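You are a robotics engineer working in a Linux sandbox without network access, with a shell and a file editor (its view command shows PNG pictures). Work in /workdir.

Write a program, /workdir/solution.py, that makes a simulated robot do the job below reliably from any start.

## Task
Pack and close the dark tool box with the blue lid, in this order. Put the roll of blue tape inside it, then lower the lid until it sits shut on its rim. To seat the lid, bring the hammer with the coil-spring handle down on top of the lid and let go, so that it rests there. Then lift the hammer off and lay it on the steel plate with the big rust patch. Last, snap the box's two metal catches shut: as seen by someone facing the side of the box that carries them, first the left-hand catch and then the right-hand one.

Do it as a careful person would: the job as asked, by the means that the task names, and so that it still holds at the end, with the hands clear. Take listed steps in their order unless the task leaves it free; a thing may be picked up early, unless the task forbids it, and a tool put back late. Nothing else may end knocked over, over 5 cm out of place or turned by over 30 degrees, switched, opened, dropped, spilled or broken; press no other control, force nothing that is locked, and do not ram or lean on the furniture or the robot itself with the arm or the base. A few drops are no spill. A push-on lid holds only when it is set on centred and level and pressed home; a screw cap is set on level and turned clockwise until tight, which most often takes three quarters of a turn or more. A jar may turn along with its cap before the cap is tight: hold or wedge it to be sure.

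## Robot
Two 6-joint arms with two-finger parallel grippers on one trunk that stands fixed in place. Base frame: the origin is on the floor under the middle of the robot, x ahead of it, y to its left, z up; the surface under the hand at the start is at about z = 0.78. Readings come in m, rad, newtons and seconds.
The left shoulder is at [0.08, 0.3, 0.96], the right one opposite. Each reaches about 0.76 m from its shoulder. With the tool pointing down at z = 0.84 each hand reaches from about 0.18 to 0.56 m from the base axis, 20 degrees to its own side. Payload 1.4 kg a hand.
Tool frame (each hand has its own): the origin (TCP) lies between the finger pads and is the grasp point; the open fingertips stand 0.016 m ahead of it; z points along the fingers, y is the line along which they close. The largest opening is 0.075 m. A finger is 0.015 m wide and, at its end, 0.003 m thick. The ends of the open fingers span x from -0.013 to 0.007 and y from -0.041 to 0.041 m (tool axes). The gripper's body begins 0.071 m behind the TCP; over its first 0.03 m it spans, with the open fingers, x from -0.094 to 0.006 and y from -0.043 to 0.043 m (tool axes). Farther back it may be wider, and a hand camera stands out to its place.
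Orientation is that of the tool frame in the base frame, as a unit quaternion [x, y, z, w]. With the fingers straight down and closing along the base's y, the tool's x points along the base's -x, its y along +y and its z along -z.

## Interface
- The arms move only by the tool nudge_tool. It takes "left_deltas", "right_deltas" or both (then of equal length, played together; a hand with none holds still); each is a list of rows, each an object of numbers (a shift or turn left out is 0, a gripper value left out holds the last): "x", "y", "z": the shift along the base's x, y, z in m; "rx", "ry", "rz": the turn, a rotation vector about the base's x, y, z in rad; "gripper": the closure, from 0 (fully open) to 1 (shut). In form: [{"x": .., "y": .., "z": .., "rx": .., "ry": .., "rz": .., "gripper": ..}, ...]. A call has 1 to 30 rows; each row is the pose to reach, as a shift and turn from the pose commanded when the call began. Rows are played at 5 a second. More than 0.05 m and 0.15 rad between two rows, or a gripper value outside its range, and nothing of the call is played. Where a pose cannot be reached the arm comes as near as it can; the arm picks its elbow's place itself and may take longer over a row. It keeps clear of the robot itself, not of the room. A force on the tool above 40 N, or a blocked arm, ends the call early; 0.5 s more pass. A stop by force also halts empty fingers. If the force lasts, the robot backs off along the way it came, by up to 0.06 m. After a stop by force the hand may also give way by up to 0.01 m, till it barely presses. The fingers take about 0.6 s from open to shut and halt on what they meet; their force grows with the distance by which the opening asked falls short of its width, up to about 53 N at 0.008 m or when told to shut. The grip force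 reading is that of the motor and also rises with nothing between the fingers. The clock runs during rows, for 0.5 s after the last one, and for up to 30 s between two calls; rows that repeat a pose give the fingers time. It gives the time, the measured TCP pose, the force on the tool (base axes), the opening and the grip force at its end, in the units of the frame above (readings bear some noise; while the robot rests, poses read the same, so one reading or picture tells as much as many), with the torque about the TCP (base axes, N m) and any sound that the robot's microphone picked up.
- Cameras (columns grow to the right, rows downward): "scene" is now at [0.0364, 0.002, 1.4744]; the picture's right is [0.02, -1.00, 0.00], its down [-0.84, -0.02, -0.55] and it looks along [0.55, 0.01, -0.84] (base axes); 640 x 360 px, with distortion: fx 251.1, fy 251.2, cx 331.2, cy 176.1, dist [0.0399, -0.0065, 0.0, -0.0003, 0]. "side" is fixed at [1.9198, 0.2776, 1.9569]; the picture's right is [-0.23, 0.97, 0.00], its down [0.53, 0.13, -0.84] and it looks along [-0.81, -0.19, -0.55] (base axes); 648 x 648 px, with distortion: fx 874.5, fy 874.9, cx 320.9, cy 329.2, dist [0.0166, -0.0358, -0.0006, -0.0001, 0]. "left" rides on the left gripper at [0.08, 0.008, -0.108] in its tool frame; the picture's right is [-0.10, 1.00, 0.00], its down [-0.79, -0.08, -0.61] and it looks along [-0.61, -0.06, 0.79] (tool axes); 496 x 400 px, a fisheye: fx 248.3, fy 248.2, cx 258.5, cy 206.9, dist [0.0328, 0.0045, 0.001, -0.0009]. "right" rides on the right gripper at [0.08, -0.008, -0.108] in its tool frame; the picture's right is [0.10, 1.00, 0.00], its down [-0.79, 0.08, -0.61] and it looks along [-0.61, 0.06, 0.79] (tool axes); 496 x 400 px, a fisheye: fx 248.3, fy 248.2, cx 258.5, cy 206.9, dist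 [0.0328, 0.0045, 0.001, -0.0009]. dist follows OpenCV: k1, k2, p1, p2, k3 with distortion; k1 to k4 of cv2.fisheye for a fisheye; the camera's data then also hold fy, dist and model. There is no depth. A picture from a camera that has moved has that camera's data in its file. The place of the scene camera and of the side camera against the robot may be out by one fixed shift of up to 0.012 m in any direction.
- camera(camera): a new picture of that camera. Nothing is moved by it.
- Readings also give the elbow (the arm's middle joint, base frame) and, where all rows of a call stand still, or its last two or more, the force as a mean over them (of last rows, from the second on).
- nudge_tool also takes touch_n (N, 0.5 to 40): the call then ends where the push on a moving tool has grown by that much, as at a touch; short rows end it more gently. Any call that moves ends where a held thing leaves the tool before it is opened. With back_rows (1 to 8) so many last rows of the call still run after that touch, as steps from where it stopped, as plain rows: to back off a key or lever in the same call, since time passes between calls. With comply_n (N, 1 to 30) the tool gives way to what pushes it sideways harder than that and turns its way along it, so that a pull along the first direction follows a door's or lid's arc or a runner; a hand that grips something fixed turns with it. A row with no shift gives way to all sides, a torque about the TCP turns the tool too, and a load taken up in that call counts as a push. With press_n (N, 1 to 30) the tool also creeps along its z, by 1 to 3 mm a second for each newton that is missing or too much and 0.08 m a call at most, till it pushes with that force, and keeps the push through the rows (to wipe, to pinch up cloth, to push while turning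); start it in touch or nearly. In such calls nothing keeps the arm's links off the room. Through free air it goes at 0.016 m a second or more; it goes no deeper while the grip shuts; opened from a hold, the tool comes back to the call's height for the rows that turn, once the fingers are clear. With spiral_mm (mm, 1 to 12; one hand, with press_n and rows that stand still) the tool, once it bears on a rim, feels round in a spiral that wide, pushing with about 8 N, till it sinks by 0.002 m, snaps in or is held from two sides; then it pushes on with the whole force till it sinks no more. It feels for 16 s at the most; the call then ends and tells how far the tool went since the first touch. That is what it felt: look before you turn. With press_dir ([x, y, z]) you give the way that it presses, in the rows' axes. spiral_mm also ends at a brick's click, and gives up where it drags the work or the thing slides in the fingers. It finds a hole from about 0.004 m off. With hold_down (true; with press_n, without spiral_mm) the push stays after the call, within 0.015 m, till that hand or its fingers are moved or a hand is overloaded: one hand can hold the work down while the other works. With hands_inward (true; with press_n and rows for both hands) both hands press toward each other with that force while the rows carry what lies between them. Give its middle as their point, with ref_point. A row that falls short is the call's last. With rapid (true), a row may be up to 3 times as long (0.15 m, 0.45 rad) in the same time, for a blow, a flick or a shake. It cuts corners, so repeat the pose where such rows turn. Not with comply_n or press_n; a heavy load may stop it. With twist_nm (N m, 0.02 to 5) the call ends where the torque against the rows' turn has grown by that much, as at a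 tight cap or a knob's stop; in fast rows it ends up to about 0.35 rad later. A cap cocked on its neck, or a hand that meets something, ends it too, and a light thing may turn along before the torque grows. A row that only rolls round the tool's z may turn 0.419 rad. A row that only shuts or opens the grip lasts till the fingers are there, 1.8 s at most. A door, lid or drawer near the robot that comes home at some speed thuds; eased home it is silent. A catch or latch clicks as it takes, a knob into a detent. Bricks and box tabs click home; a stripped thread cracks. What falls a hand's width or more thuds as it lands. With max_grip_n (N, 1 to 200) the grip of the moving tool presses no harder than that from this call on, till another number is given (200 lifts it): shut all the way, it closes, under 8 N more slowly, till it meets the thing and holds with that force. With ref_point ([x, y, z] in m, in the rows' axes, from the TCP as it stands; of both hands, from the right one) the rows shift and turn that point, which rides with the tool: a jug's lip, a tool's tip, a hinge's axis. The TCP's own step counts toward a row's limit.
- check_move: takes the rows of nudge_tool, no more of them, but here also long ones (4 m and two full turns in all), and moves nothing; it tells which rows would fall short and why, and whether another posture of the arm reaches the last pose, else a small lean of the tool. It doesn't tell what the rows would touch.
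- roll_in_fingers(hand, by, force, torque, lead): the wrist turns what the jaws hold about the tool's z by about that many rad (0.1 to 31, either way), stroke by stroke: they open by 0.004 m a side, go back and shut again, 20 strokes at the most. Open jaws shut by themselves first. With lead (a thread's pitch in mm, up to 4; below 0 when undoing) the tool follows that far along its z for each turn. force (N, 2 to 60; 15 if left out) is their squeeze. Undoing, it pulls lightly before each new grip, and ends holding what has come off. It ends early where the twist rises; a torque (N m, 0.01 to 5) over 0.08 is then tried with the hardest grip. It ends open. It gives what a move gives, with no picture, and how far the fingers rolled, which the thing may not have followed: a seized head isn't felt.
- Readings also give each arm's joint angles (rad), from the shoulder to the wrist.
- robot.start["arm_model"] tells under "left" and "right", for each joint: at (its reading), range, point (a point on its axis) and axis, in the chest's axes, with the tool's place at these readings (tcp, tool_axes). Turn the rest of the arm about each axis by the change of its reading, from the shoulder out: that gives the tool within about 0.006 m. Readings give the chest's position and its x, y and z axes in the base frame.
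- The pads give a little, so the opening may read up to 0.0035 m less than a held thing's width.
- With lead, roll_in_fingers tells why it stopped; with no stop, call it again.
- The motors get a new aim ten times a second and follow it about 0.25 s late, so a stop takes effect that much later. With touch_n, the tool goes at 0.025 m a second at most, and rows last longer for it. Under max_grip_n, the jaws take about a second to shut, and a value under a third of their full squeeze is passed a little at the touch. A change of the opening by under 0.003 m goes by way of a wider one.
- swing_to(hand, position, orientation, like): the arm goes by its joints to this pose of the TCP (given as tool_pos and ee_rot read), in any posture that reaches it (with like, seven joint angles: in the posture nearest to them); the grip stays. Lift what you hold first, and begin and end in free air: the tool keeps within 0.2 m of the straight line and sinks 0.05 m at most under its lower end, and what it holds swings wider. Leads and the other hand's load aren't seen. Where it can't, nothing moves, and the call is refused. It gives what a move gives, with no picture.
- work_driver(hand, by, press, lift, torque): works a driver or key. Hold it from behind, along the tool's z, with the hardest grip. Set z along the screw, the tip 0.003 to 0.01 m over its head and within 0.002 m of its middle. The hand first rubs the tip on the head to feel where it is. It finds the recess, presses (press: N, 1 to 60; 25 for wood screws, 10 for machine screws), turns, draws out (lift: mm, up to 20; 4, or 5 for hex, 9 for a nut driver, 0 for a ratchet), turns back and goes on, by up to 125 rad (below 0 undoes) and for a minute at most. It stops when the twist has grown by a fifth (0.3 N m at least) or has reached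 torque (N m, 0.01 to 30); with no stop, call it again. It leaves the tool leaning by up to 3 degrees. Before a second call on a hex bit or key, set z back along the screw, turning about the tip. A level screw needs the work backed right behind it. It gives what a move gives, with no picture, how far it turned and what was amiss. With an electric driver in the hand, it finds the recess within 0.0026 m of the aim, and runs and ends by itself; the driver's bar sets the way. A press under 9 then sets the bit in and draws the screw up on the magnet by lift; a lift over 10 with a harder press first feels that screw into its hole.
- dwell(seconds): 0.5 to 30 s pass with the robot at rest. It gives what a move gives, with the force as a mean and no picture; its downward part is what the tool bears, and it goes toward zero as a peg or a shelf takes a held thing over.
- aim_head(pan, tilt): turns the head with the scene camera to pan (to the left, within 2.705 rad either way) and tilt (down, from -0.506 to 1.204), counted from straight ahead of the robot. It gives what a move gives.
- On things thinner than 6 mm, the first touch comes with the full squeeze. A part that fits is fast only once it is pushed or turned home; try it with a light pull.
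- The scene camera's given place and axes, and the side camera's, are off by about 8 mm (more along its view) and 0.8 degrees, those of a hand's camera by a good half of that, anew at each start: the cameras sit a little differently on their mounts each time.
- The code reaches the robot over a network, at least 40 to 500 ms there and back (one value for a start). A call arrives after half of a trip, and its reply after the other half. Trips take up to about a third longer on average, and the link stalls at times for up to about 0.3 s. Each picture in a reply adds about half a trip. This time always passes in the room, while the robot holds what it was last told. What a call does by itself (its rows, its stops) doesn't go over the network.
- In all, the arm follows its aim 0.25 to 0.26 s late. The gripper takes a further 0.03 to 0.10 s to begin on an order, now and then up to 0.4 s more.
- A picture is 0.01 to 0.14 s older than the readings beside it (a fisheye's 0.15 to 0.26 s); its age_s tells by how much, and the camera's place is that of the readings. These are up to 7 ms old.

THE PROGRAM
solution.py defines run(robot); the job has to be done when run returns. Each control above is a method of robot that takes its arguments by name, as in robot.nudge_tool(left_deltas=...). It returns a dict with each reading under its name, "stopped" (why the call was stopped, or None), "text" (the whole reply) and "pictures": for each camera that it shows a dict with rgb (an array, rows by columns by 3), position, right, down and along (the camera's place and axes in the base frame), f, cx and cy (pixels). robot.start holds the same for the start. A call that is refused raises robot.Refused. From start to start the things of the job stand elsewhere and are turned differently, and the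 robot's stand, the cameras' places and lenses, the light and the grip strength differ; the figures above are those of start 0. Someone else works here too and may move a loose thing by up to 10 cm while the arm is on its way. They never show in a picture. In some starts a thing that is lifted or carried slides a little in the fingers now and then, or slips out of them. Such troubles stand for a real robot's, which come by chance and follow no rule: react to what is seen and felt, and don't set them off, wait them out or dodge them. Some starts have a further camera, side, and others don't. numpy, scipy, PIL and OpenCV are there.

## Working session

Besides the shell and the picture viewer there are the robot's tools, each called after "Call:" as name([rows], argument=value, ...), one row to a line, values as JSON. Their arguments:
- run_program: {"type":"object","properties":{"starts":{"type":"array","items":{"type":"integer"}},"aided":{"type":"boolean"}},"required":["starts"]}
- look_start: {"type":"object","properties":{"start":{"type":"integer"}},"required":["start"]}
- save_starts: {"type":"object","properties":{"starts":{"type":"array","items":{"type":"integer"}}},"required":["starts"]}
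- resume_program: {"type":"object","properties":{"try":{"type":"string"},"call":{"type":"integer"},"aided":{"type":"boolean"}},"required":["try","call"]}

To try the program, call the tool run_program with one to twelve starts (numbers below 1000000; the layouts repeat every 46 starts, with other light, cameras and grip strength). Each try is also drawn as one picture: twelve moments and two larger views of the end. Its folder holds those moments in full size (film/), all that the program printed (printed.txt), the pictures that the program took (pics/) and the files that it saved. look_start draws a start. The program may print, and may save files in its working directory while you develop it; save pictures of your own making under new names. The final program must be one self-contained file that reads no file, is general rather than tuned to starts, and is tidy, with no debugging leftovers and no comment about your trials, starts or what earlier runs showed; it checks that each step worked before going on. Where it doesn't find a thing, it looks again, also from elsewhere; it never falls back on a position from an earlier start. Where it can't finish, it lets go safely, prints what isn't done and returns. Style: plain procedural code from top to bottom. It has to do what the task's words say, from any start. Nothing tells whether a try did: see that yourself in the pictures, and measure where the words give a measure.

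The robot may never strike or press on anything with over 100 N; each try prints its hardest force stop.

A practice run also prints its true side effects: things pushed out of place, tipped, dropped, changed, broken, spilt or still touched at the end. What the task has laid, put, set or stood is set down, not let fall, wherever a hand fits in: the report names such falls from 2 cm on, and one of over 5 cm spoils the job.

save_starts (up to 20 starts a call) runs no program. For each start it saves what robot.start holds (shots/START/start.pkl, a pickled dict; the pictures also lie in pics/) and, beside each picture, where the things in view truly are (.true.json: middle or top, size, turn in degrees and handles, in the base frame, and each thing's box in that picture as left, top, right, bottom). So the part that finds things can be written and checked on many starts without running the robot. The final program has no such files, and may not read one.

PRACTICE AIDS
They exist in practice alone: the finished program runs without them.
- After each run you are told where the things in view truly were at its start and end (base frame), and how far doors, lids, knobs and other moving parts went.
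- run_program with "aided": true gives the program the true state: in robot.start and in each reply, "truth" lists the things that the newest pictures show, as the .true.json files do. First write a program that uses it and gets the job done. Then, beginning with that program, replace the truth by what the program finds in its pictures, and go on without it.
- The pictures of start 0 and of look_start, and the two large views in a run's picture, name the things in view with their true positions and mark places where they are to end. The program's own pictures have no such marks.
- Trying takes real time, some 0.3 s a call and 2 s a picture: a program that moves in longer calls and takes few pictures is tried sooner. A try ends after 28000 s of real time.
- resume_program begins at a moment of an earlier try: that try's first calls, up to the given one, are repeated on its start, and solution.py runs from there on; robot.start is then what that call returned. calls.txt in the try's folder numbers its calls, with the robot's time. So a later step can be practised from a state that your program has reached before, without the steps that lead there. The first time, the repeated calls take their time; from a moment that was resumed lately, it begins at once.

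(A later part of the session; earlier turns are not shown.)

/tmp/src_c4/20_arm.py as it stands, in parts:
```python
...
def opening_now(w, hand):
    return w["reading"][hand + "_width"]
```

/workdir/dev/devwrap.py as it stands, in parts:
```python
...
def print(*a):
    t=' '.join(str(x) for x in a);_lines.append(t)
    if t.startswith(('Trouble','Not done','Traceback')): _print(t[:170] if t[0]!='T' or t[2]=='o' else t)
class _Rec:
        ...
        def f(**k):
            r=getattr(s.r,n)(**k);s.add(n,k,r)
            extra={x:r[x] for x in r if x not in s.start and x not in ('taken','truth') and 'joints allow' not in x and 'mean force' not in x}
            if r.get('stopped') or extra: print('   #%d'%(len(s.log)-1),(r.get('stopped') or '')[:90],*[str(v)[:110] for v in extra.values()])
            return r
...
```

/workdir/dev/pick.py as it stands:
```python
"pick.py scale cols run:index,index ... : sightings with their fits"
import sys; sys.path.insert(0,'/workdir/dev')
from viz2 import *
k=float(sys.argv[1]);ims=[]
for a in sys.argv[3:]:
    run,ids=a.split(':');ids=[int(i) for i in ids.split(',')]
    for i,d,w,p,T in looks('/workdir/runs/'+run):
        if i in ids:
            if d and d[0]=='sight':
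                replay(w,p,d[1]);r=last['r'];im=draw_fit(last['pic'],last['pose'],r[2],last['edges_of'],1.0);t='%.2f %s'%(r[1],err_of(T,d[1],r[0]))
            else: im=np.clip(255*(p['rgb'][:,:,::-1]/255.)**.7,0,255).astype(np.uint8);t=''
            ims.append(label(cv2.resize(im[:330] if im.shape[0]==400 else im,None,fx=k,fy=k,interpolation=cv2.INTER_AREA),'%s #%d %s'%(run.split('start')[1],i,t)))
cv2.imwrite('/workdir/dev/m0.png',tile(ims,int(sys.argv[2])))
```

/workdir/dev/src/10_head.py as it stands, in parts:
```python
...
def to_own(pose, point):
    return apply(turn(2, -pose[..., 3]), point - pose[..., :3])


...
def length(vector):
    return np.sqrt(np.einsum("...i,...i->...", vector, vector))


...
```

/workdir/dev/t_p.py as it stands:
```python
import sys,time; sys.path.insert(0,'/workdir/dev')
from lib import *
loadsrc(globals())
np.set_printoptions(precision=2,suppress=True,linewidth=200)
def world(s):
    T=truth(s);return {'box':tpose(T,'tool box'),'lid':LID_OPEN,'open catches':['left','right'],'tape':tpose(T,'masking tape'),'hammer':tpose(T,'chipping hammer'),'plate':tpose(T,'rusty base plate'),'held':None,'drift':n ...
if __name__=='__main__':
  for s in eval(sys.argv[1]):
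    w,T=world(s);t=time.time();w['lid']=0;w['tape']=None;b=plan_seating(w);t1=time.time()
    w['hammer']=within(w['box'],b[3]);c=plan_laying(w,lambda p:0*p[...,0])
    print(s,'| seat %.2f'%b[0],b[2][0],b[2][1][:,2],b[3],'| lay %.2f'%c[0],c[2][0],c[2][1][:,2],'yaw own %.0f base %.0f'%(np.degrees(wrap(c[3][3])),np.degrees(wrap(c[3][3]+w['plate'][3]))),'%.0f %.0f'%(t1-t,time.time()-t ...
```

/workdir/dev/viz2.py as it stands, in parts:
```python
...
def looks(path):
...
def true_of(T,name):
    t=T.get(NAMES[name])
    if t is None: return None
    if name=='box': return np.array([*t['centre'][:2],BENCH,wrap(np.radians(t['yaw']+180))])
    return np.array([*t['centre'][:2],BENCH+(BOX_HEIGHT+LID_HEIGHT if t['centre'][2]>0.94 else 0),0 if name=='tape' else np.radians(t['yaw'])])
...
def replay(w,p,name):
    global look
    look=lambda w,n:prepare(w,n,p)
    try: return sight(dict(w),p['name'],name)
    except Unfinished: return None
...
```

```bash
cd /workdir/runs; cat 013_start121/dev.txt | cut -c1-200; echo ------; cat 013_start7/dev.txt | cut -c1-200
```

```text
   #1 t0 find_box [0.88] err [12 16  0 -1] lid 1.83
   #4 t8 find_box [0.86] err [11 16  0 -1] lid 1.83
   #6 t13 sight left box [0.87, 0.87] err [ 2 -9 -5 -1] lid 1.83
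Done: find the tool box
   #8 t19 find_box [0.86] err [ 5  3  0 -1] lid 1.83
   #9 t19 find tape [1.0, 0.22] err [-5  2  0  0] 
   plan_tape 3s 0.61 left hold [-0.046  0.007  0.017] [-0.094 -0.596 -0.797] place [-0.016  0.007  0.004  1.04 ]
   #12 t31 sight left tape [1.0] err [-6  7 -5  0] 
   #14 t34 sight left tape 0.007 [1.0] err [-5  7 -4  0] 
   #18 t42 touch 3 calls 2 moved [  4.  -3. -19.] z 0.7942 above 1
   #21 t46 shut left 0.0177
   #24 t53 sight left box [0.94] err [12  0 -9 -1] lid 1.83
   #28 t62 touch 7 calls 2 moved [  3.  -2. -25.] z 0.7968 above 5
   #32 t67 sight left box [0.91] err [ 6 -3 -8 -1] lid 1.83
   #33 t67 sight left tape [1.0] err [-9  2 -6  0] 
Done: put the tape in the box
   #35 t75 find_box [0.85] err [ 6  2  0 -1] lid 1.83
   plan_lid 1s 1.30 [-0.045  0.74  -0.173 -0.     0.644]
   #38 t83 sight right box [0.54] err [-1  5 11 -1] lid 1.83
   #42 t92 shut right 0.0229
   #44  thud
   #51 t116 find_box [0.93] err [4 2 0 0] lid 0.00
Done: shut the lid
   #52 t116 find_box [0.94] err [4 3 0 0] lid 0.00
   #53 t116 find hammer [1.0, 0.64] err [-7  2  0 -4] 
   plan_seating 8s 1.76 left hold [ 0.029 -0.002  0.018] [ 0.462  0.238 -0.854] place [-0.141  0.037  0.177  5.183]
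   plan_relay 9s 0.23 left hold [0.035 0.    0.017] [ 0.103 -0.024 -0.994] place [-0.349 -0.091  0.     1.901]
   #56 t150 sight left hammer [0.93] err [-16  -7  -3  -1] 
   #58 t152 sight left hammer 0.007 [0.9] err [-14  -8  -2   0] 
   #62 t161 touch 3 calls 3 moved [  3.   0. -24.] z 0.7951 above -0
   #65 t165 shut left 0.0084
   #69 t175 sight left box [0.99] err [ 2  8 -6  0] lid 0.00
   #73 t183 touch 7 calls 2 moved [  6.  -3. -16.] z 0.8001 above 9
   #77 t188 sight left box [0.99] err [ 3  8 -7  0] lid 0.00
   #78 t188 sight left hammer [0.91] err [ 3 -1 -3  1] 
   #80 t193 find_box [0.93] err [4 3 0 0] lid 0.00
   #81 t193 find hammer [1.0, 0.63, 1.0] err [ 1  1 -6 -1] 
   plan_seating 10s 1.12 left hold [ 0.047 -0.     0.016] [-0.645  0.057 -0.762] place [-0.026 -0.06   0.177  3.153]
   #84 t223 sight left hammer [0.91] err [-6 -1  1  0] 
   #86 t226 sight left hammer 0.007 [0.87] err [-5  0  0  0] 
   #90 t234 touch 3 calls 2 moved [  2.  -1. -20.] z 0.7955 above -0
   #93 t238 shut left 0.0087
   #97 t247 sight left box [0.38] FAILED lid 0.00
Trouble, trying to rest the hammer on the lid: the box isn't where it was
   #98 t249 shut left 0.0087
   #103 t261 touch 7 calls 2 moved [  6.  -4. -16.] z 0.7986 above 8
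   #108 t272 find_box [0.93] err [4 2 0 0] lid 0.00
   #109 t272 find hammer [1.0, 0.64, 1.0] err [ 1  2 -6 -1] 
   plan_seating 9s 1.12 left hold [ 0.047 -0.     0.016] [-0.644  0.059 -0.762] place [-0.026 -0.058  0.177  3.168]
   plan_relay 7s 0.19 left hold [0.037 0.    0.017] [-0.092 -0.039 -0.995] place [-0.346 -0.132  0.     2.071]
   #112 t305 sight left hammer [0.88] err [-8  3  0 -1] 
   #114 t308 sight left hammer 0.007 [0.88] err [-7  3  0  0] 
   #118 t317 touch 3 calls 3 moved [  1.  -1. -22.] z 0.7952 above -2
   #121 t321 shut left 0.0084
   #125 t328 sight left box [0.94] err [ -1   4 -10   1] lid 0.00
   #129 t336 touch 7 calls 2 moved [  4.  -4. -16.] z 0.7950 above 7
   #133 t341 sight left box [0.97] err [ 1  7 -8  1] lid 0.00
   #134 t341 sight left hammer [0.81] err [-5  6 -4  0] 
   #136 t348 find_box [0.93] err [5 4 0 0] lid 0.00
   #137 t348 find hammer [1.0, 0.66, 1.0] err [  3   3 -10   0] 
   plan_seating 8s 1.18 left hold [ 0.047 -0.     0.016] [-0.646  0.007 -0.764] place [-0.026 -0.058  0.177  3.17 ]
   #140 t374 sight left hammer [0.76] err [-7  7 -2  0] 
   #142 t376 sight left hammer 0.007 [0.68] err [-4  2 -6 -1] 
   #146 t384 touch 3 calls 2 moved [  5.  -3. -18.] z 0.7924 above 2
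   #149 t388 shut left 0.0083
   #153 t397 sight left box [0.13] FAILED lid 0.00
Trouble, trying to rest the hammer on the lid: the box isn't where it was
   #154 t399 shut left 0.0083
   #159 t412 touch 7 calls 2 moved [ 12.  -8. -15.] z 0.7950 above 9
   #164 t421 find_box [0.93] err [4 4 0 0] lid 0.00
   #165 t421 find hammer [1.0, 0.64, 1.0] err [  5   4 -10   1] 
   plan_seating 9s 1.17 left hold [ 0.047 -0.     0.016] [-0.644  0.007 -0.765] place [-0.026 -0.06   0.177  3.151]
   plan_relay 7s 0.36 left hold [0.038 0.    0.016] [-0.469 -0.    -0.883] place [-0.312 -0.125  0.     2.369]
   #168 t453 sight left hammer [0.8] err [ -7 -10   2   0] 
   #170 t456 sight left hammer 0.007 [0.69, 0.73] err [-5  9 -3  0] 
   #174 t464 touch 3 calls 2 moved [ -0.   1. -21.] z 0.7936 above 0
   #177 t468 shut left 0.0085
   #181 t474 sight left box [0.95] err [ -1   3 -12   1] lid 0.00
   #185 t482 touch 7 calls 2 moved [  8.  -6. -18.] z 0.7910 above 7
   #189 t487 sight left box [0.95] err [  0   4 -11   2] lid 0.00
   #190 t487 sight left hammer [0.76] err [-10  17  -2  -1] 
   #192 t494 find_box [0.94] err [5 4 0 0] lid 0.00
   #193 t494 find hammer [1.0, 0.62, 1.0] err [  6   7 -12   1] 
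   plan_seating 10s 1.45 left hold [0.047 0.    0.016] [-0.647 -0.    -0.762] place [-0.026 -0.062  0.177  3.141]
   #196 t524 sight left hammer [0.54, 0.51] FAILED 
Trouble, trying to rest the hammer on the lid: the hammer isn't where it was
   #198 t530 find_box [0.93] err [4 1 0 0] lid 0.00
   #199 t530 find hammer [1.0, 0.65, 1.0] err [  6   9 -12   1] 
   plan_seating 11s 1.44 left hold [0.047 0.    0.016] [-0.647 -0.    -0.762] place [-0.026 -0.061  0.177  3.146]
   plan_relay 8s 0.64 left hold [0.039 0.    0.016] [-0.469 -0.    -0.883] place [-0.287 -0.125  0.     2.366]
   #202 t567 sight left hammer [0.59, 0.58] err [ -3 -16 -15   1] 
   #204 t571 sight left hammer 0.007 [0.43] FAILED 
Trouble, trying to rest the hammer on the lid: the hammer isn't where it was
   #208 t579 find_box [0.94] err [5 3 0 0] lid 0.00
   #209 t579 find hammer [1.0, 0.63, 1.0] err [  7   8 -12   1] 
   plan_seating 10s 1.45 left hold [0.047 0.    0.016] [-0.647 -0.    -0.762] place [-0.026 -0.062  0.177  3.141]
   plan_relay 8s 0.65 left hold [0.04  0.    0.016] [-0.469 -0.    -0.883] place [-0.284 -0.126  0.     2.35 ]
   #212 t617 sight left hammer [0.6, 0.57] err [ -2 -19 -15   1] 
   #214 t620 sight left hammer 0.007 [0.44] FAILED 
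Trouble, trying to rest the hammer on the lid: the hammer isn't where it was
Not done: rest the hammer on the lid; lay the hammer on the plate; snap the left catch; snap the right catch; draw the hands clear
------
   #1 t0 find_box [0.92] err [-4  8  0 -1] lid 1.83
   #4 t8 find_box [0.92] err [-3  9  0 -1] lid 1.83
   #6 t13 sight left box [0.87, 0.87] err [ 13 -10  -5   0] lid 1.83
Done: find the tool box
   #8 t18 find_box [0.92] err [ 8  0  0 -1] lid 1.83
   #9 t18 find tape [1.0, 0.15] err [-9 -8  0  0] 
   plan_tape 2s 0.49 right hold [-0.047 -0.     0.017] [-0.002  0.528 -0.849] place [-0.014 -0.015  0.004 -1.488]
   #12 t31 sight right tape [0.99] err [0 5 2 0] 
   #14 t34 sight right tape 0.007 [0.97] err [3 5 3 0] 
   #17 t41 touch 3 calls 2 moved [  1.   1. -20.] z 0.8023 above 2
   #20 t45 shut right 0.0176
   #24 t55 sight right box [1.0] err [ 8 -7 -1  0] lid 1.83
   #29 t66 touch 7 calls 3 moved [  4.   2. -25.] z 0.8021 above 2
   #33 t72 sight right box [0.95] err [10 -5 -1  0] lid 1.83
   #34 t72 sight right tape [1.0] err [ 1 -1  5  0] 
Done: put the tape in the box
   #36 t80 find_box [0.92] err [ 8  1  0 -1] lid 1.83
   plan_lid 1s 0.17 [-0.045  0.598 -0.202 -0.002  0.079]
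   #39 t88 sight right box [0.6] err [ 6  2 -3  1] lid 1.83
   #43 t98 shut right 0.022
   #52 t121 find_box [0.86] err [ 4 -2  0  0] lid 0.00
Done: shut the lid
   #53 t121 find_box [0.86] err [ 4 -2  0  0] lid 0.00
   #54 t121 find hammer [1.0, 0.49] err [-17  -6   0   0] 
   plan_seating 8s 0.53 left hold [ 0.042 -0.001  0.017] [-0.557  0.16  -0.815] place [-0.027  0.057  0.177  3.271]
   #57 t149 sight left hammer [0.73, 0.72] err [15  4 -1 -1] 
   #59 t152 sight left hammer 0.007 [0.66] err [13  0 -4 -1] 
   #62 t159 touch 3 calls 2 moved [  4.   1. -18.] z 0.7967 above 4
   #65 t164 shut left 0.008
   #69 t172 sight left box [0.73] err [17  0 -3  0] lid 0.00
   #73 t181 touch 7 calls 2 moved [  2.  -2. -24.] z 0.9774 above 6
   #77 t186 sight left box [0.75] err [22 -1 -4 -1] lid 0.00
   #78 t186 sight left hammer [0.98] err [11  6  0  0] 
Done: rest the hammer on the lid
   #80 t193 find_box [0.86] err [ 4 -3  0  0] lid 0.00
   #81 t193 find hammer [0.65, 1.0, 1.0] err [-21   4  -3   0] 
   #82 t193 find plate [0.91] err [-15   7   0  -3] 
   plan_laying 2s 0.42 right hold [0.04  0.002 0.018] [-0.385 -0.254 -0.887] place [0.019 0.017 0.008 3.878]
   #85 t215 sight right hammer [0.72, 0.7] err [  9   8 -11   1] 
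   #87 t218 sight right hammer 0.007 [0.75] err [ 10   3 -10   2] 
   #91 t226 touch 3 calls 2 moved [-0. -0. -2.] z 0.9828 above 18
Trouble, trying to lay the hammer on the plate: the fingers didn't get down beside the hammer
   #95 t235 find_box [0.87] err [ 4 -2  0  0] lid 0.00
   #96 t235 find hammer [0.64, 1.0, 1.0] err [-19   4  -3   0] 
   #97 t235 find plate [0.91, 0.9] err [-17   6   0  -3] 
   plan_laying 2s 0.40 right hold [0.04  0.002 0.018] [-0.397 -0.239 -0.886] place [0.019 0.017 0.008 3.859]
   #100 t257 sight right hammer [0.72, 0.74] err [ 11   9 -14   1] 
   #102 t260 sight right hammer 0.007 [0.72] err [ 15   2 -13   2] 
   #105 t267 touch 3 calls 2 moved [ 0.  0. -1.] z 0.9827 above 21
Trouble, trying to lay the hammer on the plate: the fingers didn't get down beside the hammer
   #109 t275 find_box [0.86] err [ 3 -2  0  0] lid 0.00
   #110 t275 find hammer [0.65, 1.0, 1.0] err [-23   3  -3   0] 
   #111 t275 find plate [0.91, 0.91] err [-15   7   0  -3] 
   plan_laying 3s 0.41 right hold [0.04  0.002 0.018] [-0.38  -0.251 -0.89 ] place [0.019 0.017 0.008 3.881]
   #114 t297 sight right hammer [0.72, 0.73] err [  9   9 -11   1] 
   #116 t301 sight right hammer 0.007 [0.73] err [ 6  3 -5  1] 
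   #121 t310 touch 3 calls 2 moved [-1. -0. -1.] z 0.9827 above 12
   #124 t314 shut right 0.0082
   #127  row 12 (row 12: joint 4 at its end (1 is at the shoulder); short by 0.019 m and 0.122 rad)
   #128 t322 sight right plate [0.0] err [-15   7   0  -3] 
   #134 t337 touch 7 calls 3 moved [  3.  -1. -22.] z 0.8070 above 1
   #138 t343 sight right plate [0.95] err [ 1  4 -1  0] 
   #139 t343 sight right hammer [0.54, 0.54] FAILED 
Trouble, trying to lay the hammer on the plate: the hammer isn't where it was
   #141 t351 find_box [0.86] err [ 4 -2  0  0] lid 0.00
   #142 t351 find hammer [0.96, 0.5, 0.96] err [-21   7   8  -2] 
   #143 t351 find plate [0.87, 0.87] err [-14   4   0  -3] 
   plan_laying 3s 0.08 right hold [ 0.035 -0.     0.017] [ 0.115  0.002 -0.993] place [-0.025 -0.003  0.008  0.138]
   #146 t370 sight right hammer [0.95] err [-8  4  2 -3] 
   #148 t372 sight right hammer 0.007 [0.8] err [-6  1  2 -2] 
   #151 t379 touch 3 calls 2 moved [  6.  -2. -17.] z 0.8042 above 5
   #154 t383 shut right 0.0082
   #158 t394 sight right plate [0.93] err [1 9 3 0] 
   #163 t404 touch 7 calls 3 moved [  6.   0. -25.] z 0.8063 above -1
   #167 t410 sight right plate [0.89] err [2 7 2 0] 
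   #168 t410 sight right hammer [0.76] err [ 5 -5  4  0] 
Done: lay the hammer on the plate
   #170 t417 find_box [0.86] err [ 4 -2  0  0] lid 0.00
   plan_catch 0s 0.20 [-0.    -1.029  0.271  1.57 ]
   #171 t421 shut left 0.0008
   #173 t428 sight left box [0.8] err [ -2 -17  -8   0] lid 0.00
   #189  click
   #192 t460 push calls 22 heard click
Done: snap the left catch
   #193 t460 find_box [0.88] err [ 5 -1  0  0] lid 0.00
   plan_catch 0s 0.13 [-0.    -1.353  0.347 -1.571]
   #194 t463 shut left 0.0007
   #196 t471 sight left box [0.86] err [ 14 -14   2   0] lid 0.00
   #206  click
   #208 t492 push calls 15 heard click
Done: snap the right catch
Done: draw the hands clear
```

```bash
cd /workdir; cat dev/showlog.py; python3 dev/showlog.py runs/013_start7 right 84 125 | cut -c1-220; python3 - <<'E'
import pickle
log=pickle.load(open('/workdir/runs/013_start7/log.pkl','rb'))
for i in (88,89,90,91,120,121): print(i,log[i][1].keys(),log[i][2]['text'][:900],'\n')
E
```

```text
import sys,pickle,numpy as np
np.set_printoptions(precision=3,suppress=True,linewidth=200)
log=pickle.load(open(sys.argv[1]+'/log.pkl','rb'));h=sys.argv[2];a,b=int(sys.argv[3]),int(sys.argv[4])
for i,(n,k,r) in enumerate(log):
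    if not a<=i<=b: continue
    if 'left_tool_pos' not in r: print(i,n,k);continue
    d=k.get(h+'_deltas');last=None if not d else {x:round(v,3) for x,v in d[-1].items() if abs(v)>5e-4 or x=='gripper'}
    print(i,n[:5],r['time'],d and len(d),last,{x:v for x,v in k.items() if 'deltas' not in x and x!='press_dir'},'->',r[h+'_tool_pos'],'F',r[h+'_contact_force'],'w',r[h+'_width'],r[h+'_finger_force'],(r.get('stopped') or '')[:70],r.get('heard',''))
84 nudge 214.7 18 {'x': 0.272, 'y': 0.503, 'z': 0.008, 'rx': 0.3, 'ry': -0.156, 'rz': 0.964} {} -> [0.4859, -0.0126, 1.039] F [-6.2, -4.9, -5.5] w 0.0403 0.1  
85 camera {'camera': 'right'}
86 nudge 218.0 5 {'x': 0.033, 'y': 0.002, 'z': -0.03, 'rx': -0.034, 'ry': 0.04, 'rz': 0.012} {} -> [0.5185, -0.0079, 1.012] F [-4.2, -1.7, -1.5] w 0.0403 0.1  
87 camera {'camera': 'right'}
88 nudge 220.7 4 {'x': 0.001, 'y': -0.008, 'z': -0.025, 'rx': -0.025, 'ry': 0.044, 'rz': 0.022} {} -> [0.521, -0.0155, 0.9838] F [8.6, 5.0, 4.0] w 0.0403 0.1  
89 nudge 222.2 3 {'x': -0.002, 'z': 0.003, 'rx': 0.003, 'ry': -0.005} {} -> [0.52, -0.016, 0.9845] F [-3.7, -1.8, -1.5] w 0.0403 0.0  
90 nudge 224.6 8 {} {'press_n': 3} -> [0.52, -0.016, 0.983] F [5.0, 3.4, 5.2] w 0.0401 0.2  
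91 nudge 226.4 5 {} {'press_n': 3} -> [0.5199, -0.0161, 0.9828] F [4.0, 3.3, 6.1] w 0.0401 0.0  
92 nudge 227.5 1 {'gripper': 0.467} {'max_grip_n': 200} -> [0.5199, -0.0161, 0.9828] F [3.2, 2.3, 5.3] w 0.0401 0.2  
93 nudge 229.3 5 {'z': 0.047, 'rx': 0.043, 'ry': -0.067, 'rz': 0.003} {} -> [0.5202, -0.0158, 1.0178] F [-0.9, 0.4, -0.8] w 0.0398 0.0  
94 nudge 235.2 18 {'x': -0.305, 'y': -0.501, 'z': 0.002, 'rx': -0.29, 'ry': 0.162, 'rz': -0.997} {} -> [0.2163, -0.5175, 1.0201] F [3.0, -1.2, 3.9] w 0.0398 0.1  
95 camera {'camera': 'scene'}
96 camera {'camera': 'scene'}
97 camera {'camera': 'scene'}
98 nudge 251.2 1 {'gripper': 0.467} {'max_grip_n': 200} -> [0.2159, -0.5175, 1.0195] F [2.5, -1.3, 1.4] w 0.0398 0.1  
99 nudge 256.8 18 {'x': 0.275, 'y': 0.504, 'z': 0.018, 'rx': 0.26, 'ry': -0.192, 'rz': 0.959} {} -> [0.4868, -0.0134, 1.0404] F [-3.5, -2.9, -1.6] w 0.0398 0.0  
100 camera {'camera': 'right'}
101 nudge 260.2 5 {'x': 0.034, 'y': 0.004, 'z': -0.034, 'rx': -0.026, 'ry': 0.052, 'rz': 0.006} {} -> [0.5215, -0.008, 1.0077] F [-4.5, -2.5, -1.7] w 0.0398 0.1  
102 camera {'camera': 'right'}
103 nudge 262.9 4 {'x': 0.004, 'y': -0.009, 'z': -0.024, 'rx': -0.022, 'ry': 0.04, 'rz': 0.027} {} -> [0.5259, -0.0178, 0.9836] F [-7.0, -3.0, -2.0] w 0.0398 0.1  
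104 nudge 265.3 8 {} {'press_n': 3} -> [0.5262, -0.0177, 0.9828] F [4.0, 2.2, 4.8] w 0.0398 0.0  
105 nudge 267.1 5 {} {'press_n': 3} -> [0.5262, -0.0178, 0.9827] F [3.0, 2.1, 5.5] w 0.0398 0.1  
106 nudge 268.1 1 {'gripper': 0.467} {'max_grip_n': 200} -> [0.5262, -0.0178, 0.9827] F [3.6, 2.0, 6.0] w 0.0398 0.1  
107 nudge 269.8 5 {'x': -0.001, 'y': 0.001, 'z': 0.044, 'rx': 0.038, 'ry': -0.067, 'rz': -0.002} {} -> [0.5243, -0.0174, 1.0134] F [0.9, 0.5, 0.1] w 0.0401 0.1  
108 nudge 275.4 19 {'x': -0.309, 'y': -0.5, 'z': 0.006, 'rx': -0.267, 'ry': 0.155, 'rz': -0.986} {} -> [0.2168, -0.5159, 1.021] F [0.2, 0.9, -0.6] w 0.0401 0.0  
109 camera {'camera': 'scene'}
110 camera {'camera': 'scene'}
111 camera {'camera': 'scene'}
112 nudge 291.6 1 {'gripper': 0.467} {'max_grip_n': 200} -> [0.2163, -0.5159, 1.0207] F [0.9, 0.5, 0.4] w 0.0401 0.0  
113 nudge 297.1 18 {'x': 0.271, 'y': 0.501, 'z': 0.017, 'rx': 0.284, 'ry': -0.174, 'rz': 0.956} {} -> [0.4863, -0.0168, 1.0397] F [-6.1, -4.2, -3.8] w 0.0401 0.1  
114 camera {'camera': 'right'}
115 nudge 300.6 5 {'x': 0.033, 'y': 0.007, 'z': -0.031, 'rx': -0.026, 'ry': 0.049, 'rz': 0.016} {} -> [0.5185, -0.0093, 1.0114] F [-4.1, -1.1, -0.4] w 0.0401 0.0  
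116 camera {'camera': 'right'}
117 nudge 303.3 4 {'x': -0.002, 'y': -0.006, 'z': -0.019, 'rx': -0.026, 'ry': 0.043, 'rz': 0.016} {} -> [0.5166, -0.0154, 0.9868] F [0.8, 1.1, 1.0] w 0.0401 0.0  
118 nudge 304.7 3 {'z': 0.005, 'rx': 0.009, 'ry': -0.011, 'rz': -0.001} {} -> [0.5183, -0.0148, 0.998] F [-3.0, -0.9, 1.6] w 0.0401 0.0  
119 nudge 306.2 3 {'x': -0.001, 'y': -0.001, 'z': -0.006, 'rx': -0.006, 'ry': 0.01, 'rz': -0.005} {} -> [0.5177, -0.0153, 0.9835] F [4.1, 2.8, 1.8] w 0.0401 0.1  
120 nudge 308.6 8 {} {'press_n': 3} -> [0.5172, -0.0156, 0.9831] F [9.0, 5.6, 6.6] w 0.0401 0.0  
121 nudge 310.4 5 {} {'press_n': 3} -> [0.5171, -0.0155, 0.9827] F [4.3, 2.5, 5.5] w 0.0401 0.0  
122 nudge 311.6 1 {'gripper': 0.72} {'max_grip_n': 200} -> [0.5167, -0.0157, 0.9813] F [1.7, 1.0, 3.5] w 0.0211 0.1  
123 nudge 313.1 4 {} {'press_n': 3} -> [0.517, -0.016, 0.9804] F [4.1, 2.1, 6.0] w 0.0211 0.0  
124 nudge 314.4 1 {'gripper': 1.0} {'max_grip_n': 200} -> [0.5171, -0.0162, 0.9797] F [-5.6, -2.6, 0.0] w 0.0082 58.1  
125 nudge 316.2 5 {'z': 0.056, 'rx': 0.044, 'ry': -0.067, 'rz': -0.002} {} -> [0.5123, -0.0195, 1.0077] F [3.9, 2.9, -2.3] w 0.0082 58.3  
88 dict_keys(['right_deltas']) time: 220.7
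left_tool_pos: [0.2157, 0.5197, 1.0288]
left_ee_rot: [-0.448, 0.865, 0.104, 0.202]
left_contact_force: [1.0, 1.5, 0.4]
left_wrist_torque: [0.05, 0.0, 0.06]
left_width: 0.0269
left_finger_force: 0.1
left_joint angles: [-0.955, -0.25, 0.0, 1.869, 1.063, 1.569, 0.002]
left_elbow: [0.0333, 0.262, 1.2131]
right_tool_pos: [0.521, -0.0155, 0.9838]
right_ee_rot: [0.01, 0.972, 0.138, 0.19]
right_contact_force: [8.6, 5.0, 4.0]
right_wrist_torque: [-0.11, 0.06, -0.05]
right_width: 0.0403
right_finger_force: 0.1
right_joint angles: [0.496, 0.949, 0.0, 0.452, 1.267, 1.517, 0.531]
right_elbow: [0.2661, -0.1902, 1.1153]
right joints allow a turn about the tool's z of: [1.571, -0.175]
chest position: [0.0001, -0.0001, 0.9601]
chest axes: [[1.0, 0.0, 0.0], [0.0, 1.0, 0.0], [0.0, 0.0, 1.0]]
head pan, tilt: [0.031, 0.871] 

89 dict_keys(['right_deltas']) time: 222.2
left_tool_pos: [0.2157, 0.5197, 1.0288]
left_ee_rot: [-0.448, 0.865, 0.104, 0.202]
left_contact_force: [1.7, 1.1, 0.7]
left_wrist_torque: [0.05, -0.04, 0.07]
left_width: 0.0269
left_finger_force: 0.0
left_joint angles: [-0.955, -0.25, 0.0, 1.869, 1.063, 1.569, 0.002]
left_elbow: [0.0333, 0.262, 1.2131]
right_tool_pos: [0.52, -0.016, 0.9845]
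right_ee_rot: [0.011, 0.972, 0.137, 0.189]
right_contact_force: [-3.7, -1.8, -1.5]
right_wrist_torque: [0.04, -0.08, -0.07]
right_width: 0.0403
right_finger_force: 0.0
right_joint angles: [0.496, 0.946, 0.0, 0.456, 1.271, 1.517, 0.531]
right_elbow: [0.2677, -0.1892, 1.1111]
right joints allow a turn about the tool's z of: [1.571, -0.175]
chest position: [0.0001, -0.0001, 0.9601]
chest axes: [[1.0, 0.0, 0.0], [0.0, 1.0, 0.0], [0.0, 0.0, 1.0]]
head pan, tilt: [0.031, 0.871] 

90 dict_keys(['right_deltas', 'press_n', 'press_dir']) time: 224.6
left_tool_pos: [0.2157, 0.5196, 1.0287]
left_ee_rot: [-0.448, 0.865, 0.104, 0.202]
left_contact_force: [1.0, 1.5, 0.3]
left_mean force: [1.52, 1.05, 0.67]
left_wrist_torque: [0.08, 0.0, 0.06]
left_width: 0.0269
left_finger_force: 0.1
left_joint angles: [-0.955, -0.25, 0.0, 1.869, 1.063, 1.569, 0.002]
left_elbow: [0.0333, 0.262, 1.2131]
right_tool_pos: [0.52, -0.016, 0.983]
right_ee_rot: [0.01, 0.971, 0.14, 0.194]
right_contact_force: [5.0, 3.4, 5.2]
right_mean force: [6.27, 3.88, 4.68]
right_wrist_torque: [-0.13, 0.03, -0.07]
right_width: 0.0401
right_finger_force: 0.2
right_joint angles: [0.496, 0.902, 0.0, 0.548, 1.211, 1.517, 0.531]
right_elbow: [0.2575, -0.1912, 1.1231]
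right joints allow a turn about the tool's z of: [1.571, -2.618]
chest position: [-0.0, -0.0001, 0.9601]
chest axes: [[1.0, 0.0, 0.0001], [0.0, 1.0, 0.0], [-0.0001, 0.0, 1.0]]
head pan, tilt: [0.031, 0.871 

91 dict_keys(['right_deltas', 'press_n', 'press_dir']) time: 226.4
left_tool_pos: [0.2156, 0.5196, 1.0287]
left_ee_rot: [-0.448, 0.865, 0.104, 0.202]
left_contact_force: [0.6, 1.2, 1.4]
left_mean force: [1.44, 0.9, 0.83]
left_wrist_torque: [0.07, 0.0, 0.04]
left_width: 0.0269
left_finger_force: 0.2
left_joint angles: [-0.955, -0.25, 0.0, 1.869, 1.063, 1.569, 0.002]
left_elbow: [0.0333, 0.262, 1.2131]
right_tool_pos: [0.5199, -0.0161, 0.9828]
right_ee_rot: [0.011, 0.97, 0.141, 0.196]
right_contact_force: [4.0, 3.3, 6.1]
right_mean force: [6.68, 4.26, 6.67]
right_wrist_torque: [-0.15, 0.0, -0.06]
right_width: 0.0401
right_finger_force: 0.0
right_joint angles: [0.496, 0.881, 0.0, 0.592, 1.183, 1.517, 0.531]
right_elbow: [0.2563, -0.193, 1.1276]
right joints allow a turn about the tool's z of: [1.571, -2.618]
chest position: [-0.0, -0.0001, 0.9601]
chest axes: [[1.0, 0.0, 0.0001], [0.0, 1.0, 0.0], [-0.0001, 0.0, 1.0]]
head pan, tilt: [0.031, 0.8 

120 dict_keys(['right_deltas', 'press_n', 'press_dir']) time: 308.6
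left_tool_pos: [0.2148, 0.519, 1.0284]
left_ee_rot: [-0.448, 0.865, 0.103, 0.202]
left_contact_force: [0.4, 0.6, 0.0]
left_mean force: [0.93, 0.25, 0.31]
left_wrist_torque: [0.06, -0.02, 0.03]
left_width: 0.0269
left_finger_force: 0.0
left_joint angles: [-0.956, -0.253, 0.0, 1.873, 1.065, 1.567, 0.0]
left_elbow: [0.033, 0.2617, 1.2164]
right_tool_pos: [0.5172, -0.0156, 0.9831]
right_ee_rot: [0.015, 0.972, 0.137, 0.191]
right_contact_force: [9.0, 5.6, 6.6]
right_mean force: [7.19, 4.11, 4.59]
right_wrist_torque: [-0.2, 0.05, -0.04]
right_width: 0.0401
right_finger_force: 0.0
right_joint angles: [0.499, 0.901, 0.0, 0.55, 1.22, 1.52, 0.541]
right_elbow: [0.2609, -0.191, 1.1251]
right joints allow a turn about the tool's z of: [1.396, -2.618]
chest position: [-0.0, -0.0001, 0.9601]
chest axes: [[1.0, 0.0, 0.0001], [0.0, 1.0, 0.0], [-0.0001, 0.0, 1.0]]
head pan, tilt: [0.031, 0.87 

121 dict_keys(['right_deltas', 'press_n', 'press_dir']) time: 310.4
left_tool_pos: [0.2148, 0.519, 1.0284]
left_ee_rot: [-0.448, 0.865, 0.103, 0.202]
left_contact_force: [0.5, 0.1, 0.8]
left_mean force: [0.67, 0.14, 0.12]
left_wrist_torque: [0.02, 0.03, 0.03]
left_width: 0.0269
left_finger_force: 0.1
left_joint angles: [-0.956, -0.253, 0.0, 1.873, 1.065, 1.567, 0.0]
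left_elbow: [0.033, 0.2617, 1.2164]
right_tool_pos: [0.5171, -0.0155, 0.9827]
right_ee_rot: [0.014, 0.971, 0.139, 0.193]
right_contact_force: [4.3, 2.5, 5.5]
right_mean force: [7.0, 4.04, 6.84]
right_wrist_torque: [-0.13, 0.03, -0.08]
right_width: 0.0401
right_finger_force: 0.0
right_joint angles: [0.499, 0.88, 0.0, 0.592, 1.192, 1.52, 0.541]
right_elbow: [0.2551, -0.1933, 1.1291]
right joints allow a turn about the tool's z of: [1.396, -2.618]
chest position: [-0.0, -0.0001, 0.9601]
chest axes: [[1.0, 0.0, 0.0001], [0.0, 1.0, 0.0], [-0.0001, 0.0, 1.0]]
head pan, tilt: [0.031, 0.8 
```

```bash
cd /workdir; cat dev/t_s.py dev/t_why.py; python3 dev/t_s.py "[29]"; python3 - <<'E'
import sys; sys.path.insert(0,'/workdir/dev')
from t_p import *
w,T=world(29);print({k:w[k] for k in ('box','tape','hammer','plate')})
E
```

```text
import sys; sys.path.insert(0,'/workdir/dev')
from t_p import *
def show(b): 
    h=b[2];z=h[1][:,2];z2=b[4][1][:,2];return '%.2f %s at %.3f p %.2f t %.2f/%.2f gap %.0f'%(b[0],b[1][0],h[0][0],np.arcsin(z[0])*-np.sign(h[1][0,0]),np.arctan2(z[1],-z[2]),np.arctan2(z2[1],-z2[2]),1000*(distance_to(hammer_blocks(np.zeros(4)),h[0]+h[1]@CAMERA)-0.022))
if __name__=='__main__':
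  for s in eval(sys.argv[1]):
    w,T=world(s);t=time.time();w['lid']=0;w['tape']=None;b=plan_seating(w);t1=time.time();no=lambda p:0*p[...,0]
    if b[0]>0.9:
        r=plan_relay(w,no);w2=dict(w,hammer=within(w['box'],r[3]));b2=plan_seating(w2)
        print(s,'| seat',show(b),b[3],'| relay',show(r),r[3],'| then',show(b2),'%.0fs'%(t1-t),flush=True)
import sys; sys.path.insert(0,'/workdir/dev')
from t_p import *
def why(hand,tcp,rot,balls,blocks):
    q,spare=joint_angles(hand,tcp,rot);c,r=arm_balls(hand,q,balls);free=np.minimum(distance_to(blocks,c)-r,c[...,2]-BENCH-r)
    back=np.r_[length(balls[:,:3]),np.full(12,0.17)];m=back>0.06;i=np.where(m,free,9).argmin()
    return 'cost %.2f spare %.0f strain %.2f gap %.0f ball %d/%d z %s q %s'%(awkwardness(hand,tcp,rot,balls,blocks),spare*1000,joint_strain(q),free[i]*1000,i,len(balls),rot[:,2],q)
if __name__=='__main__':
  for s in eval(sys.argv[1]):
    w,T=world(s);a=plan_tape(w);g=within(w['box'],a[3]);tcp,rot=tool_at(g,a[4]);print(s,a[0],a[1],a[3])
    for r in (0,0.025,0.06,0.1,0.153): print('  ',r,why(a[1],*raised(a[1],tcp,rot,r),tool_balls(0.036),box_blocks(w,w['lid'])))
29 | seat 1.57 l at 0.035 p -0.04 t 0.29/0.29 gap 85 [-0.11  0.04  0.18  4.3 ] | relay 0.21 l at 0.034 p 0.24 t 0.00/0.00 gap 59 [-0.38 -0.02  0.    4.99] | then 0.72 r at 0.046 p 0.69 t -0.36/-0.37 gap 28 7s
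{'box': array([ 0.65,  0.05,  0.78, -0.36]), 'tape': array([ 0.31,  0.07,  0.78, -0.82]), 'hammer': array([ 0.46,  0.35,  0.78, -0.35]), 'plate': array([ 0.45, -0.23,  0.78, -1.8 ])}
```

```bash
cd /workdir; ls runs/013_start121 runs/013_start121/film | head -40
```

```text
runs/013_start121:
calls.txt
dev.txt
film
film.png
log.pkl
notes.pkl
pics
printed.txt
solution.py

runs/013_start121/film:
00_0s.png
01_19s.png
02_56s.png
03_104s.png
04_155s.png
05_218s.png
06_300s.png
07_389s.png
08_472s.png
09_530s.png
10_579s.png
11_629s.png
```

```bash
cd /workdir; python3 dev/pick.py 1.0 3 013_start121:196,204,214,202 013_start7:139 013_start95:58; grep -n "FAILED\|Trouble" runs/013_start95/dev.txt runs/013_start18/dev.txt | cut -c1-160
```

```text
runs/013_start95/dev.txt:28:   #58 t138 sight left hammer 0.007 [0.53] FAILED 
runs/013_start95/dev.txt:29:Trouble, trying to rest the hammer on the lid: the hammer isn't where it was
runs/013_start18/dev.txt:33:Trouble, trying to rest the hammer on the lid: the left hand was stopped: stopped in row 6 (left hand): the held thing left the tool
runs/013_start18/dev.txt:67:Trouble, trying to snap the left catch: the left hand was stopped: stopped in row 4 (left hand): the arm was blocked (hand on someth
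runs/013_start18/dev.txt:97:Trouble, trying to snap the left catch: the left hand was stopped: stopped in row 4 (left hand): the arm was blocked (hand on someth
runs/013_start18/dev.txt:124:Trouble, trying to snap the left catch: the left hand was stopped: stopped in row 4 (left hand): the arm was blocked (hand on somet
runs/013_start18/dev.txt:153:Trouble, trying to snap the left catch: the left hand was stopped: stopped in row 4 (left hand): the arm was blocked (hand on somet
runs/013_start18/dev.txt:181:Trouble, trying to snap the left catch: the left hand was stopped: stopped in row 4 (left hand): the arm was blocked (hand on somet
```

View /workdir/dev/m0.png

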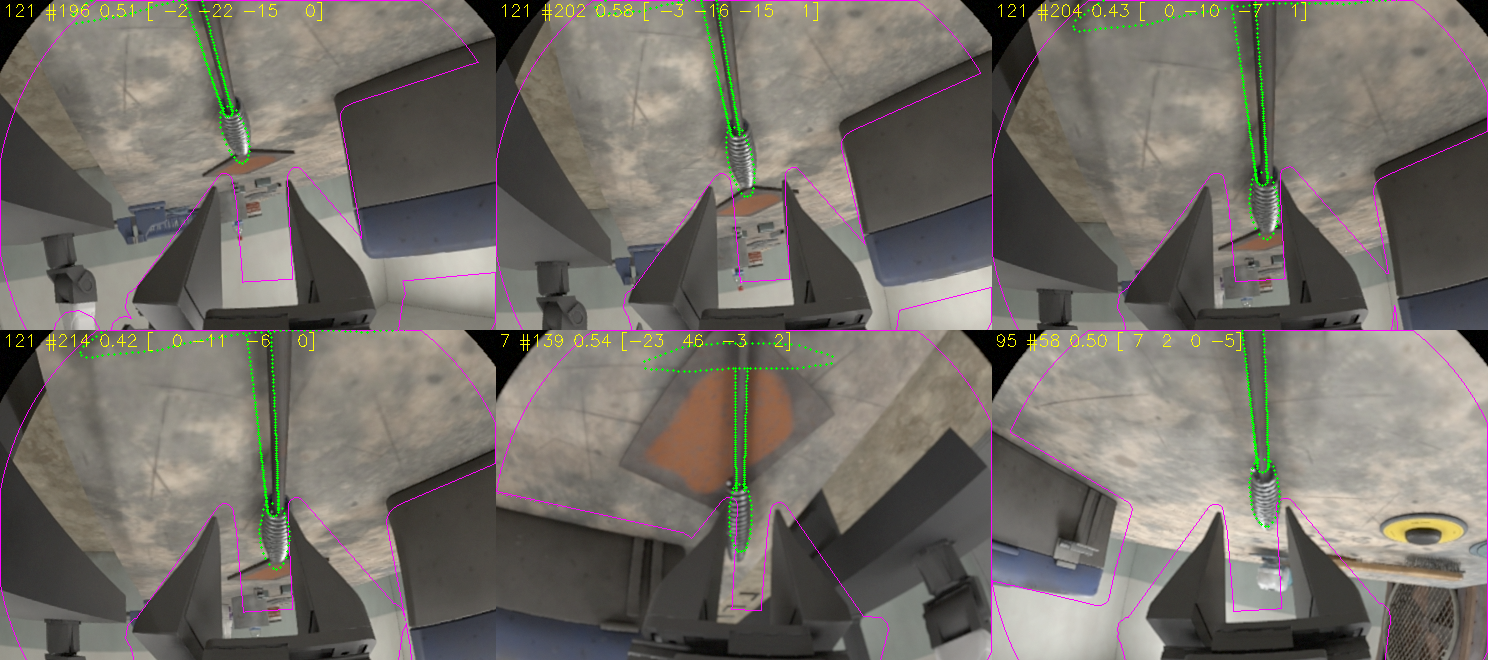

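```bash
cd /workdir; cat dev/t_moved.py; cat > dev/t_false.py <<'E'
"scores of hammer/tape sightings when the thing was moved by 3..10 cm, and when it wasn't"
import sys; sys.path.insert(0,'/workdir/dev')
import viz2; from viz2 import *
import glob
rng=np.random.default_rng(1);name=sys.argv[1]
for path in sorted(glob.glob('/workdir/runs/01[23]_*'))[int(sys.argv[2])::2]:
    prev=-9
    for i,d,w,p,T in looks(path):
        if d and d[0]=='sight' and d[1]==name:
            first=i-prev>3;prev=i
            if not first or w['held'] or opening_now(w,p['name'])<0.038: continue
            t=true_of(T,name);replay(w,p,name);base=last['r']
            out=[]
            for k in range(5):
                a=rng.uniform(0,7);r=rng.uniform(.03,.1);w2=dict(w);w2[name]=w[name]+[r*np.cos(a),r*np.sin(a),0,rng.normal()*.15]
                replay(w2,p,name);f=last['r'];e=to_own(base[0],f[0][:3]);far=length(f[0][:2]-w2[name][:2])>0.07
                if not far and (abs(e[0])>.02 or abs(e[1])>.008): out.append('%.2f(%.0f,%.0f)'%(f[1],e[0]*1000,e[1]*1000))
            print(path[-12:],i,'true %.2f'%base[1],'false',*out,flush=True)
E
export OMP_NUM_THREADS=1 OPENBLAS_NUM_THREADS=1; (python3 dev/t_false.py hammer 0 > /tmp/a.txt 2>&1 & python3 dev/t_false.py hammer 1 > /tmp/b.txt 2>&1; wait); cat /tmp/a.txt /tmp/b.txt | cut -c1-150
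```

```text
import sys; sys.path.insert(0,'/workdir/dev')
from viz2 import *
name=sys.argv[1];E=[];rng=np.random.default_rng(1)
for path in sorted(sum([glob.glob('/workdir/runs/'+g) for g in sys.argv[2:]],[])):
    prev=-9
    for i,d,w,p,T in looks(path):
        if d and d[0]=='sight' and d[1]==name:
            first=i-prev>3;prev=i
            if not first: continue
            replay(w,p,name);good=last['r'];E.append([0,good[1],0,0])
            for k in range(3):
                a=rng.uniform(0,6.28);r=rng.uniform(0.03,0.1);w2=dict(w);w2[name]=np.r_[good[0][:2]+r*np.array([np.cos(a),np.sin(a)]),w[name][2],good[0][3]+rng.normal()*0.15*(name!='tape')]
                replay(w2,p,name);e=to_own(good[0],last['r'][0][:3]);E.append([r,last['r'][1],abs(e[0]),abs(e[1])])
E=np.array(E);g=E[:,0]==0;ok=~g&(E[:,2]<0.02)&(E[:,3]<(0.008 if name=='hammer' else 0.02));bad=~g&~ok
print('unmoved',np.sort(E[g,1]));print('refound',np.sort(E[ok,1]));print('wrong',np.sort(E[bad,1])[-25:],bad.sum())
B=E[bad];print((B[np.argsort(-B[:,1])][:8]*[1000,100,1000,1000]).astype(int).tolist())
/012_start46 59 true 0.92 false 0.83(31,1) 0.79(49,2) 0.71(69,4)
/012_start46 89 true 0.80 false
/012_start75 55 true 0.95 false 0.10(53,-107)
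/012_start75 82 true 0.58 false 0.08(-24,95) 0.10(-21,86)
/012_start75 110 true 0.81 false 0.54(-39,1) 0.92(7,8) 0.08(-14,118)
/012_start86 58 true 0.88 false 0.32(92,-3) 0.33(92,-5)
/012_start86 86 true 0.64 false 0.56(64,-2) 0.59(37,-2)
/012_start86 116 true 0.94 false 0.00(-76,42)
s/013_start1 58 true 0.58 false 0.45(-43,17) 0.45(-33,4)
s/013_start1 86 true 0.94 false 0.96(23,2) 0.94(21,3)
013_start121 56 true 0.93 false 0.34(38,157)
013_start121 84 true 0.91 false 0.26(-17,125) 0.64(-22,-1) 0.99(27,2)
013_start121 112 true 0.88 false 0.15(4,-55)
013_start121 140 true 0.76 false
013_start121 168 true 0.80 false
013_start121 196 true 0.51 false 0.76(33,-12)
013_start121 202 true 0.58 false 0.86(33,-6) 0.46(-46,5) 0.72(24,-4)
013_start121 212 true 0.57 false 0.18(-16,-102) 0.11(48,-129) 0.91(39,-9)
/013_start18 58 true 0.95 false 0.89(37,-4) 0.28(26,-150)
/013_start18 83 true 0.73 false 0.57(86,4) 0.66(32,4)
/013_start18 113 true 0.89 false 0.18(-36,86)
s/013_start4 58 true 0.96 false 0.60(-26,6) 0.61(-39,2) 0.60(-36,9)
s/013_start4 86 true 0.83 false 0.23(-102,76)
s/013_start7 57 true 0.72 false 0.47(-41,6)
s/013_start7 85 true 0.70 false
s/013_start7 100 true 0.74 false
s/013_start7 114 true 0.73 false
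s/013_start7 146 true 0.95 false 0.24(6,-58)
/013_start94 56 true 0.92 false
/013_start94 84 true 0.81 false 0.58(-58,2) 0.61(-70,3) 0.60(-77,5) 0.58(-59,1)
/013_start94 116 true 0.97 false
/012_start48 56 true 0.91 false 0.83(22,-1)
/012_start48 86 true 0.83 false 0.53(-46,5) 0.53(-46,1) 0.54(-29,1) 0.54(-41,0)
/012_start48 116 true 0.91 false 0.07(-12,99)
/012_start65 58 true 0.96 false 0.10(46,-101) 0.21(-23,57)
/012_start65 87 true 0.76 false 0.11(-17,-103)
/012_start65 117 true 0.78 false 0.14(4,108)
/012_start82 56 true 0.88 false
/012_start82 83 true 0.90 false 0.74(63,2)
/012_start82 112 true 0.81 false 0.23(-1,75) 0.15(-40,132)
/012_start89 60 true 0.88 false
/012_start89 89 true 0.81 false 0.22(83,109)
/012_start89 95 true 0.86 false
/012_start89 125 true 0.76 false 0.22(-81,56)
/013_start10 58 true 0.94 false 0.04(17,-92)
/013_start10 89 true 0.83 false 0.24(-37,76) 0.38(-33,-39)
013_start135 60 true 0.80 false 0.05(-39,122) 0.65(100,12)
013_start135 88 true 0.93 false 0.75(-40,-8) 0.74(-25,-1) 0.03(-3,94) 0.74(-38,-10) 0.85(-22,-5)
013_start135 116 true 0.80 false
/013_start26 58 true 0.88 false 0.50(108,-3) 0.82(35,-4) 0.80(53,-4)
/013_start26 85 true 0.69 false 0.91(21,-4) 0.90(24,-2) 0.90(23,-3)
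/013_start26 116 true 0.85 false
s/013_start5 57 true 0.96 false 0.94(28,-0) 0.93(33,0)
s/013_start5 87 true 0.95 false 0.27(-85,45) 0.27(-87,42) 0.93(21,1)
s/013_start9 57 true 0.97 false 0.98(23,-2) 0.95(-3,-9)
s/013_start9 91 true 0.93 false 0.27(-70,49)
/013_start95 56 true 0.60 false 0.45(-21,-1) 0.78(33,-0) 0.45(-21,4)
/013_start95 66 true 0.65 false 0.44(-32,3) 0.44(-31,7)
/013_start95 94 true 0.97 false 0.44(-48,-5) 0.45(-49,0)
```

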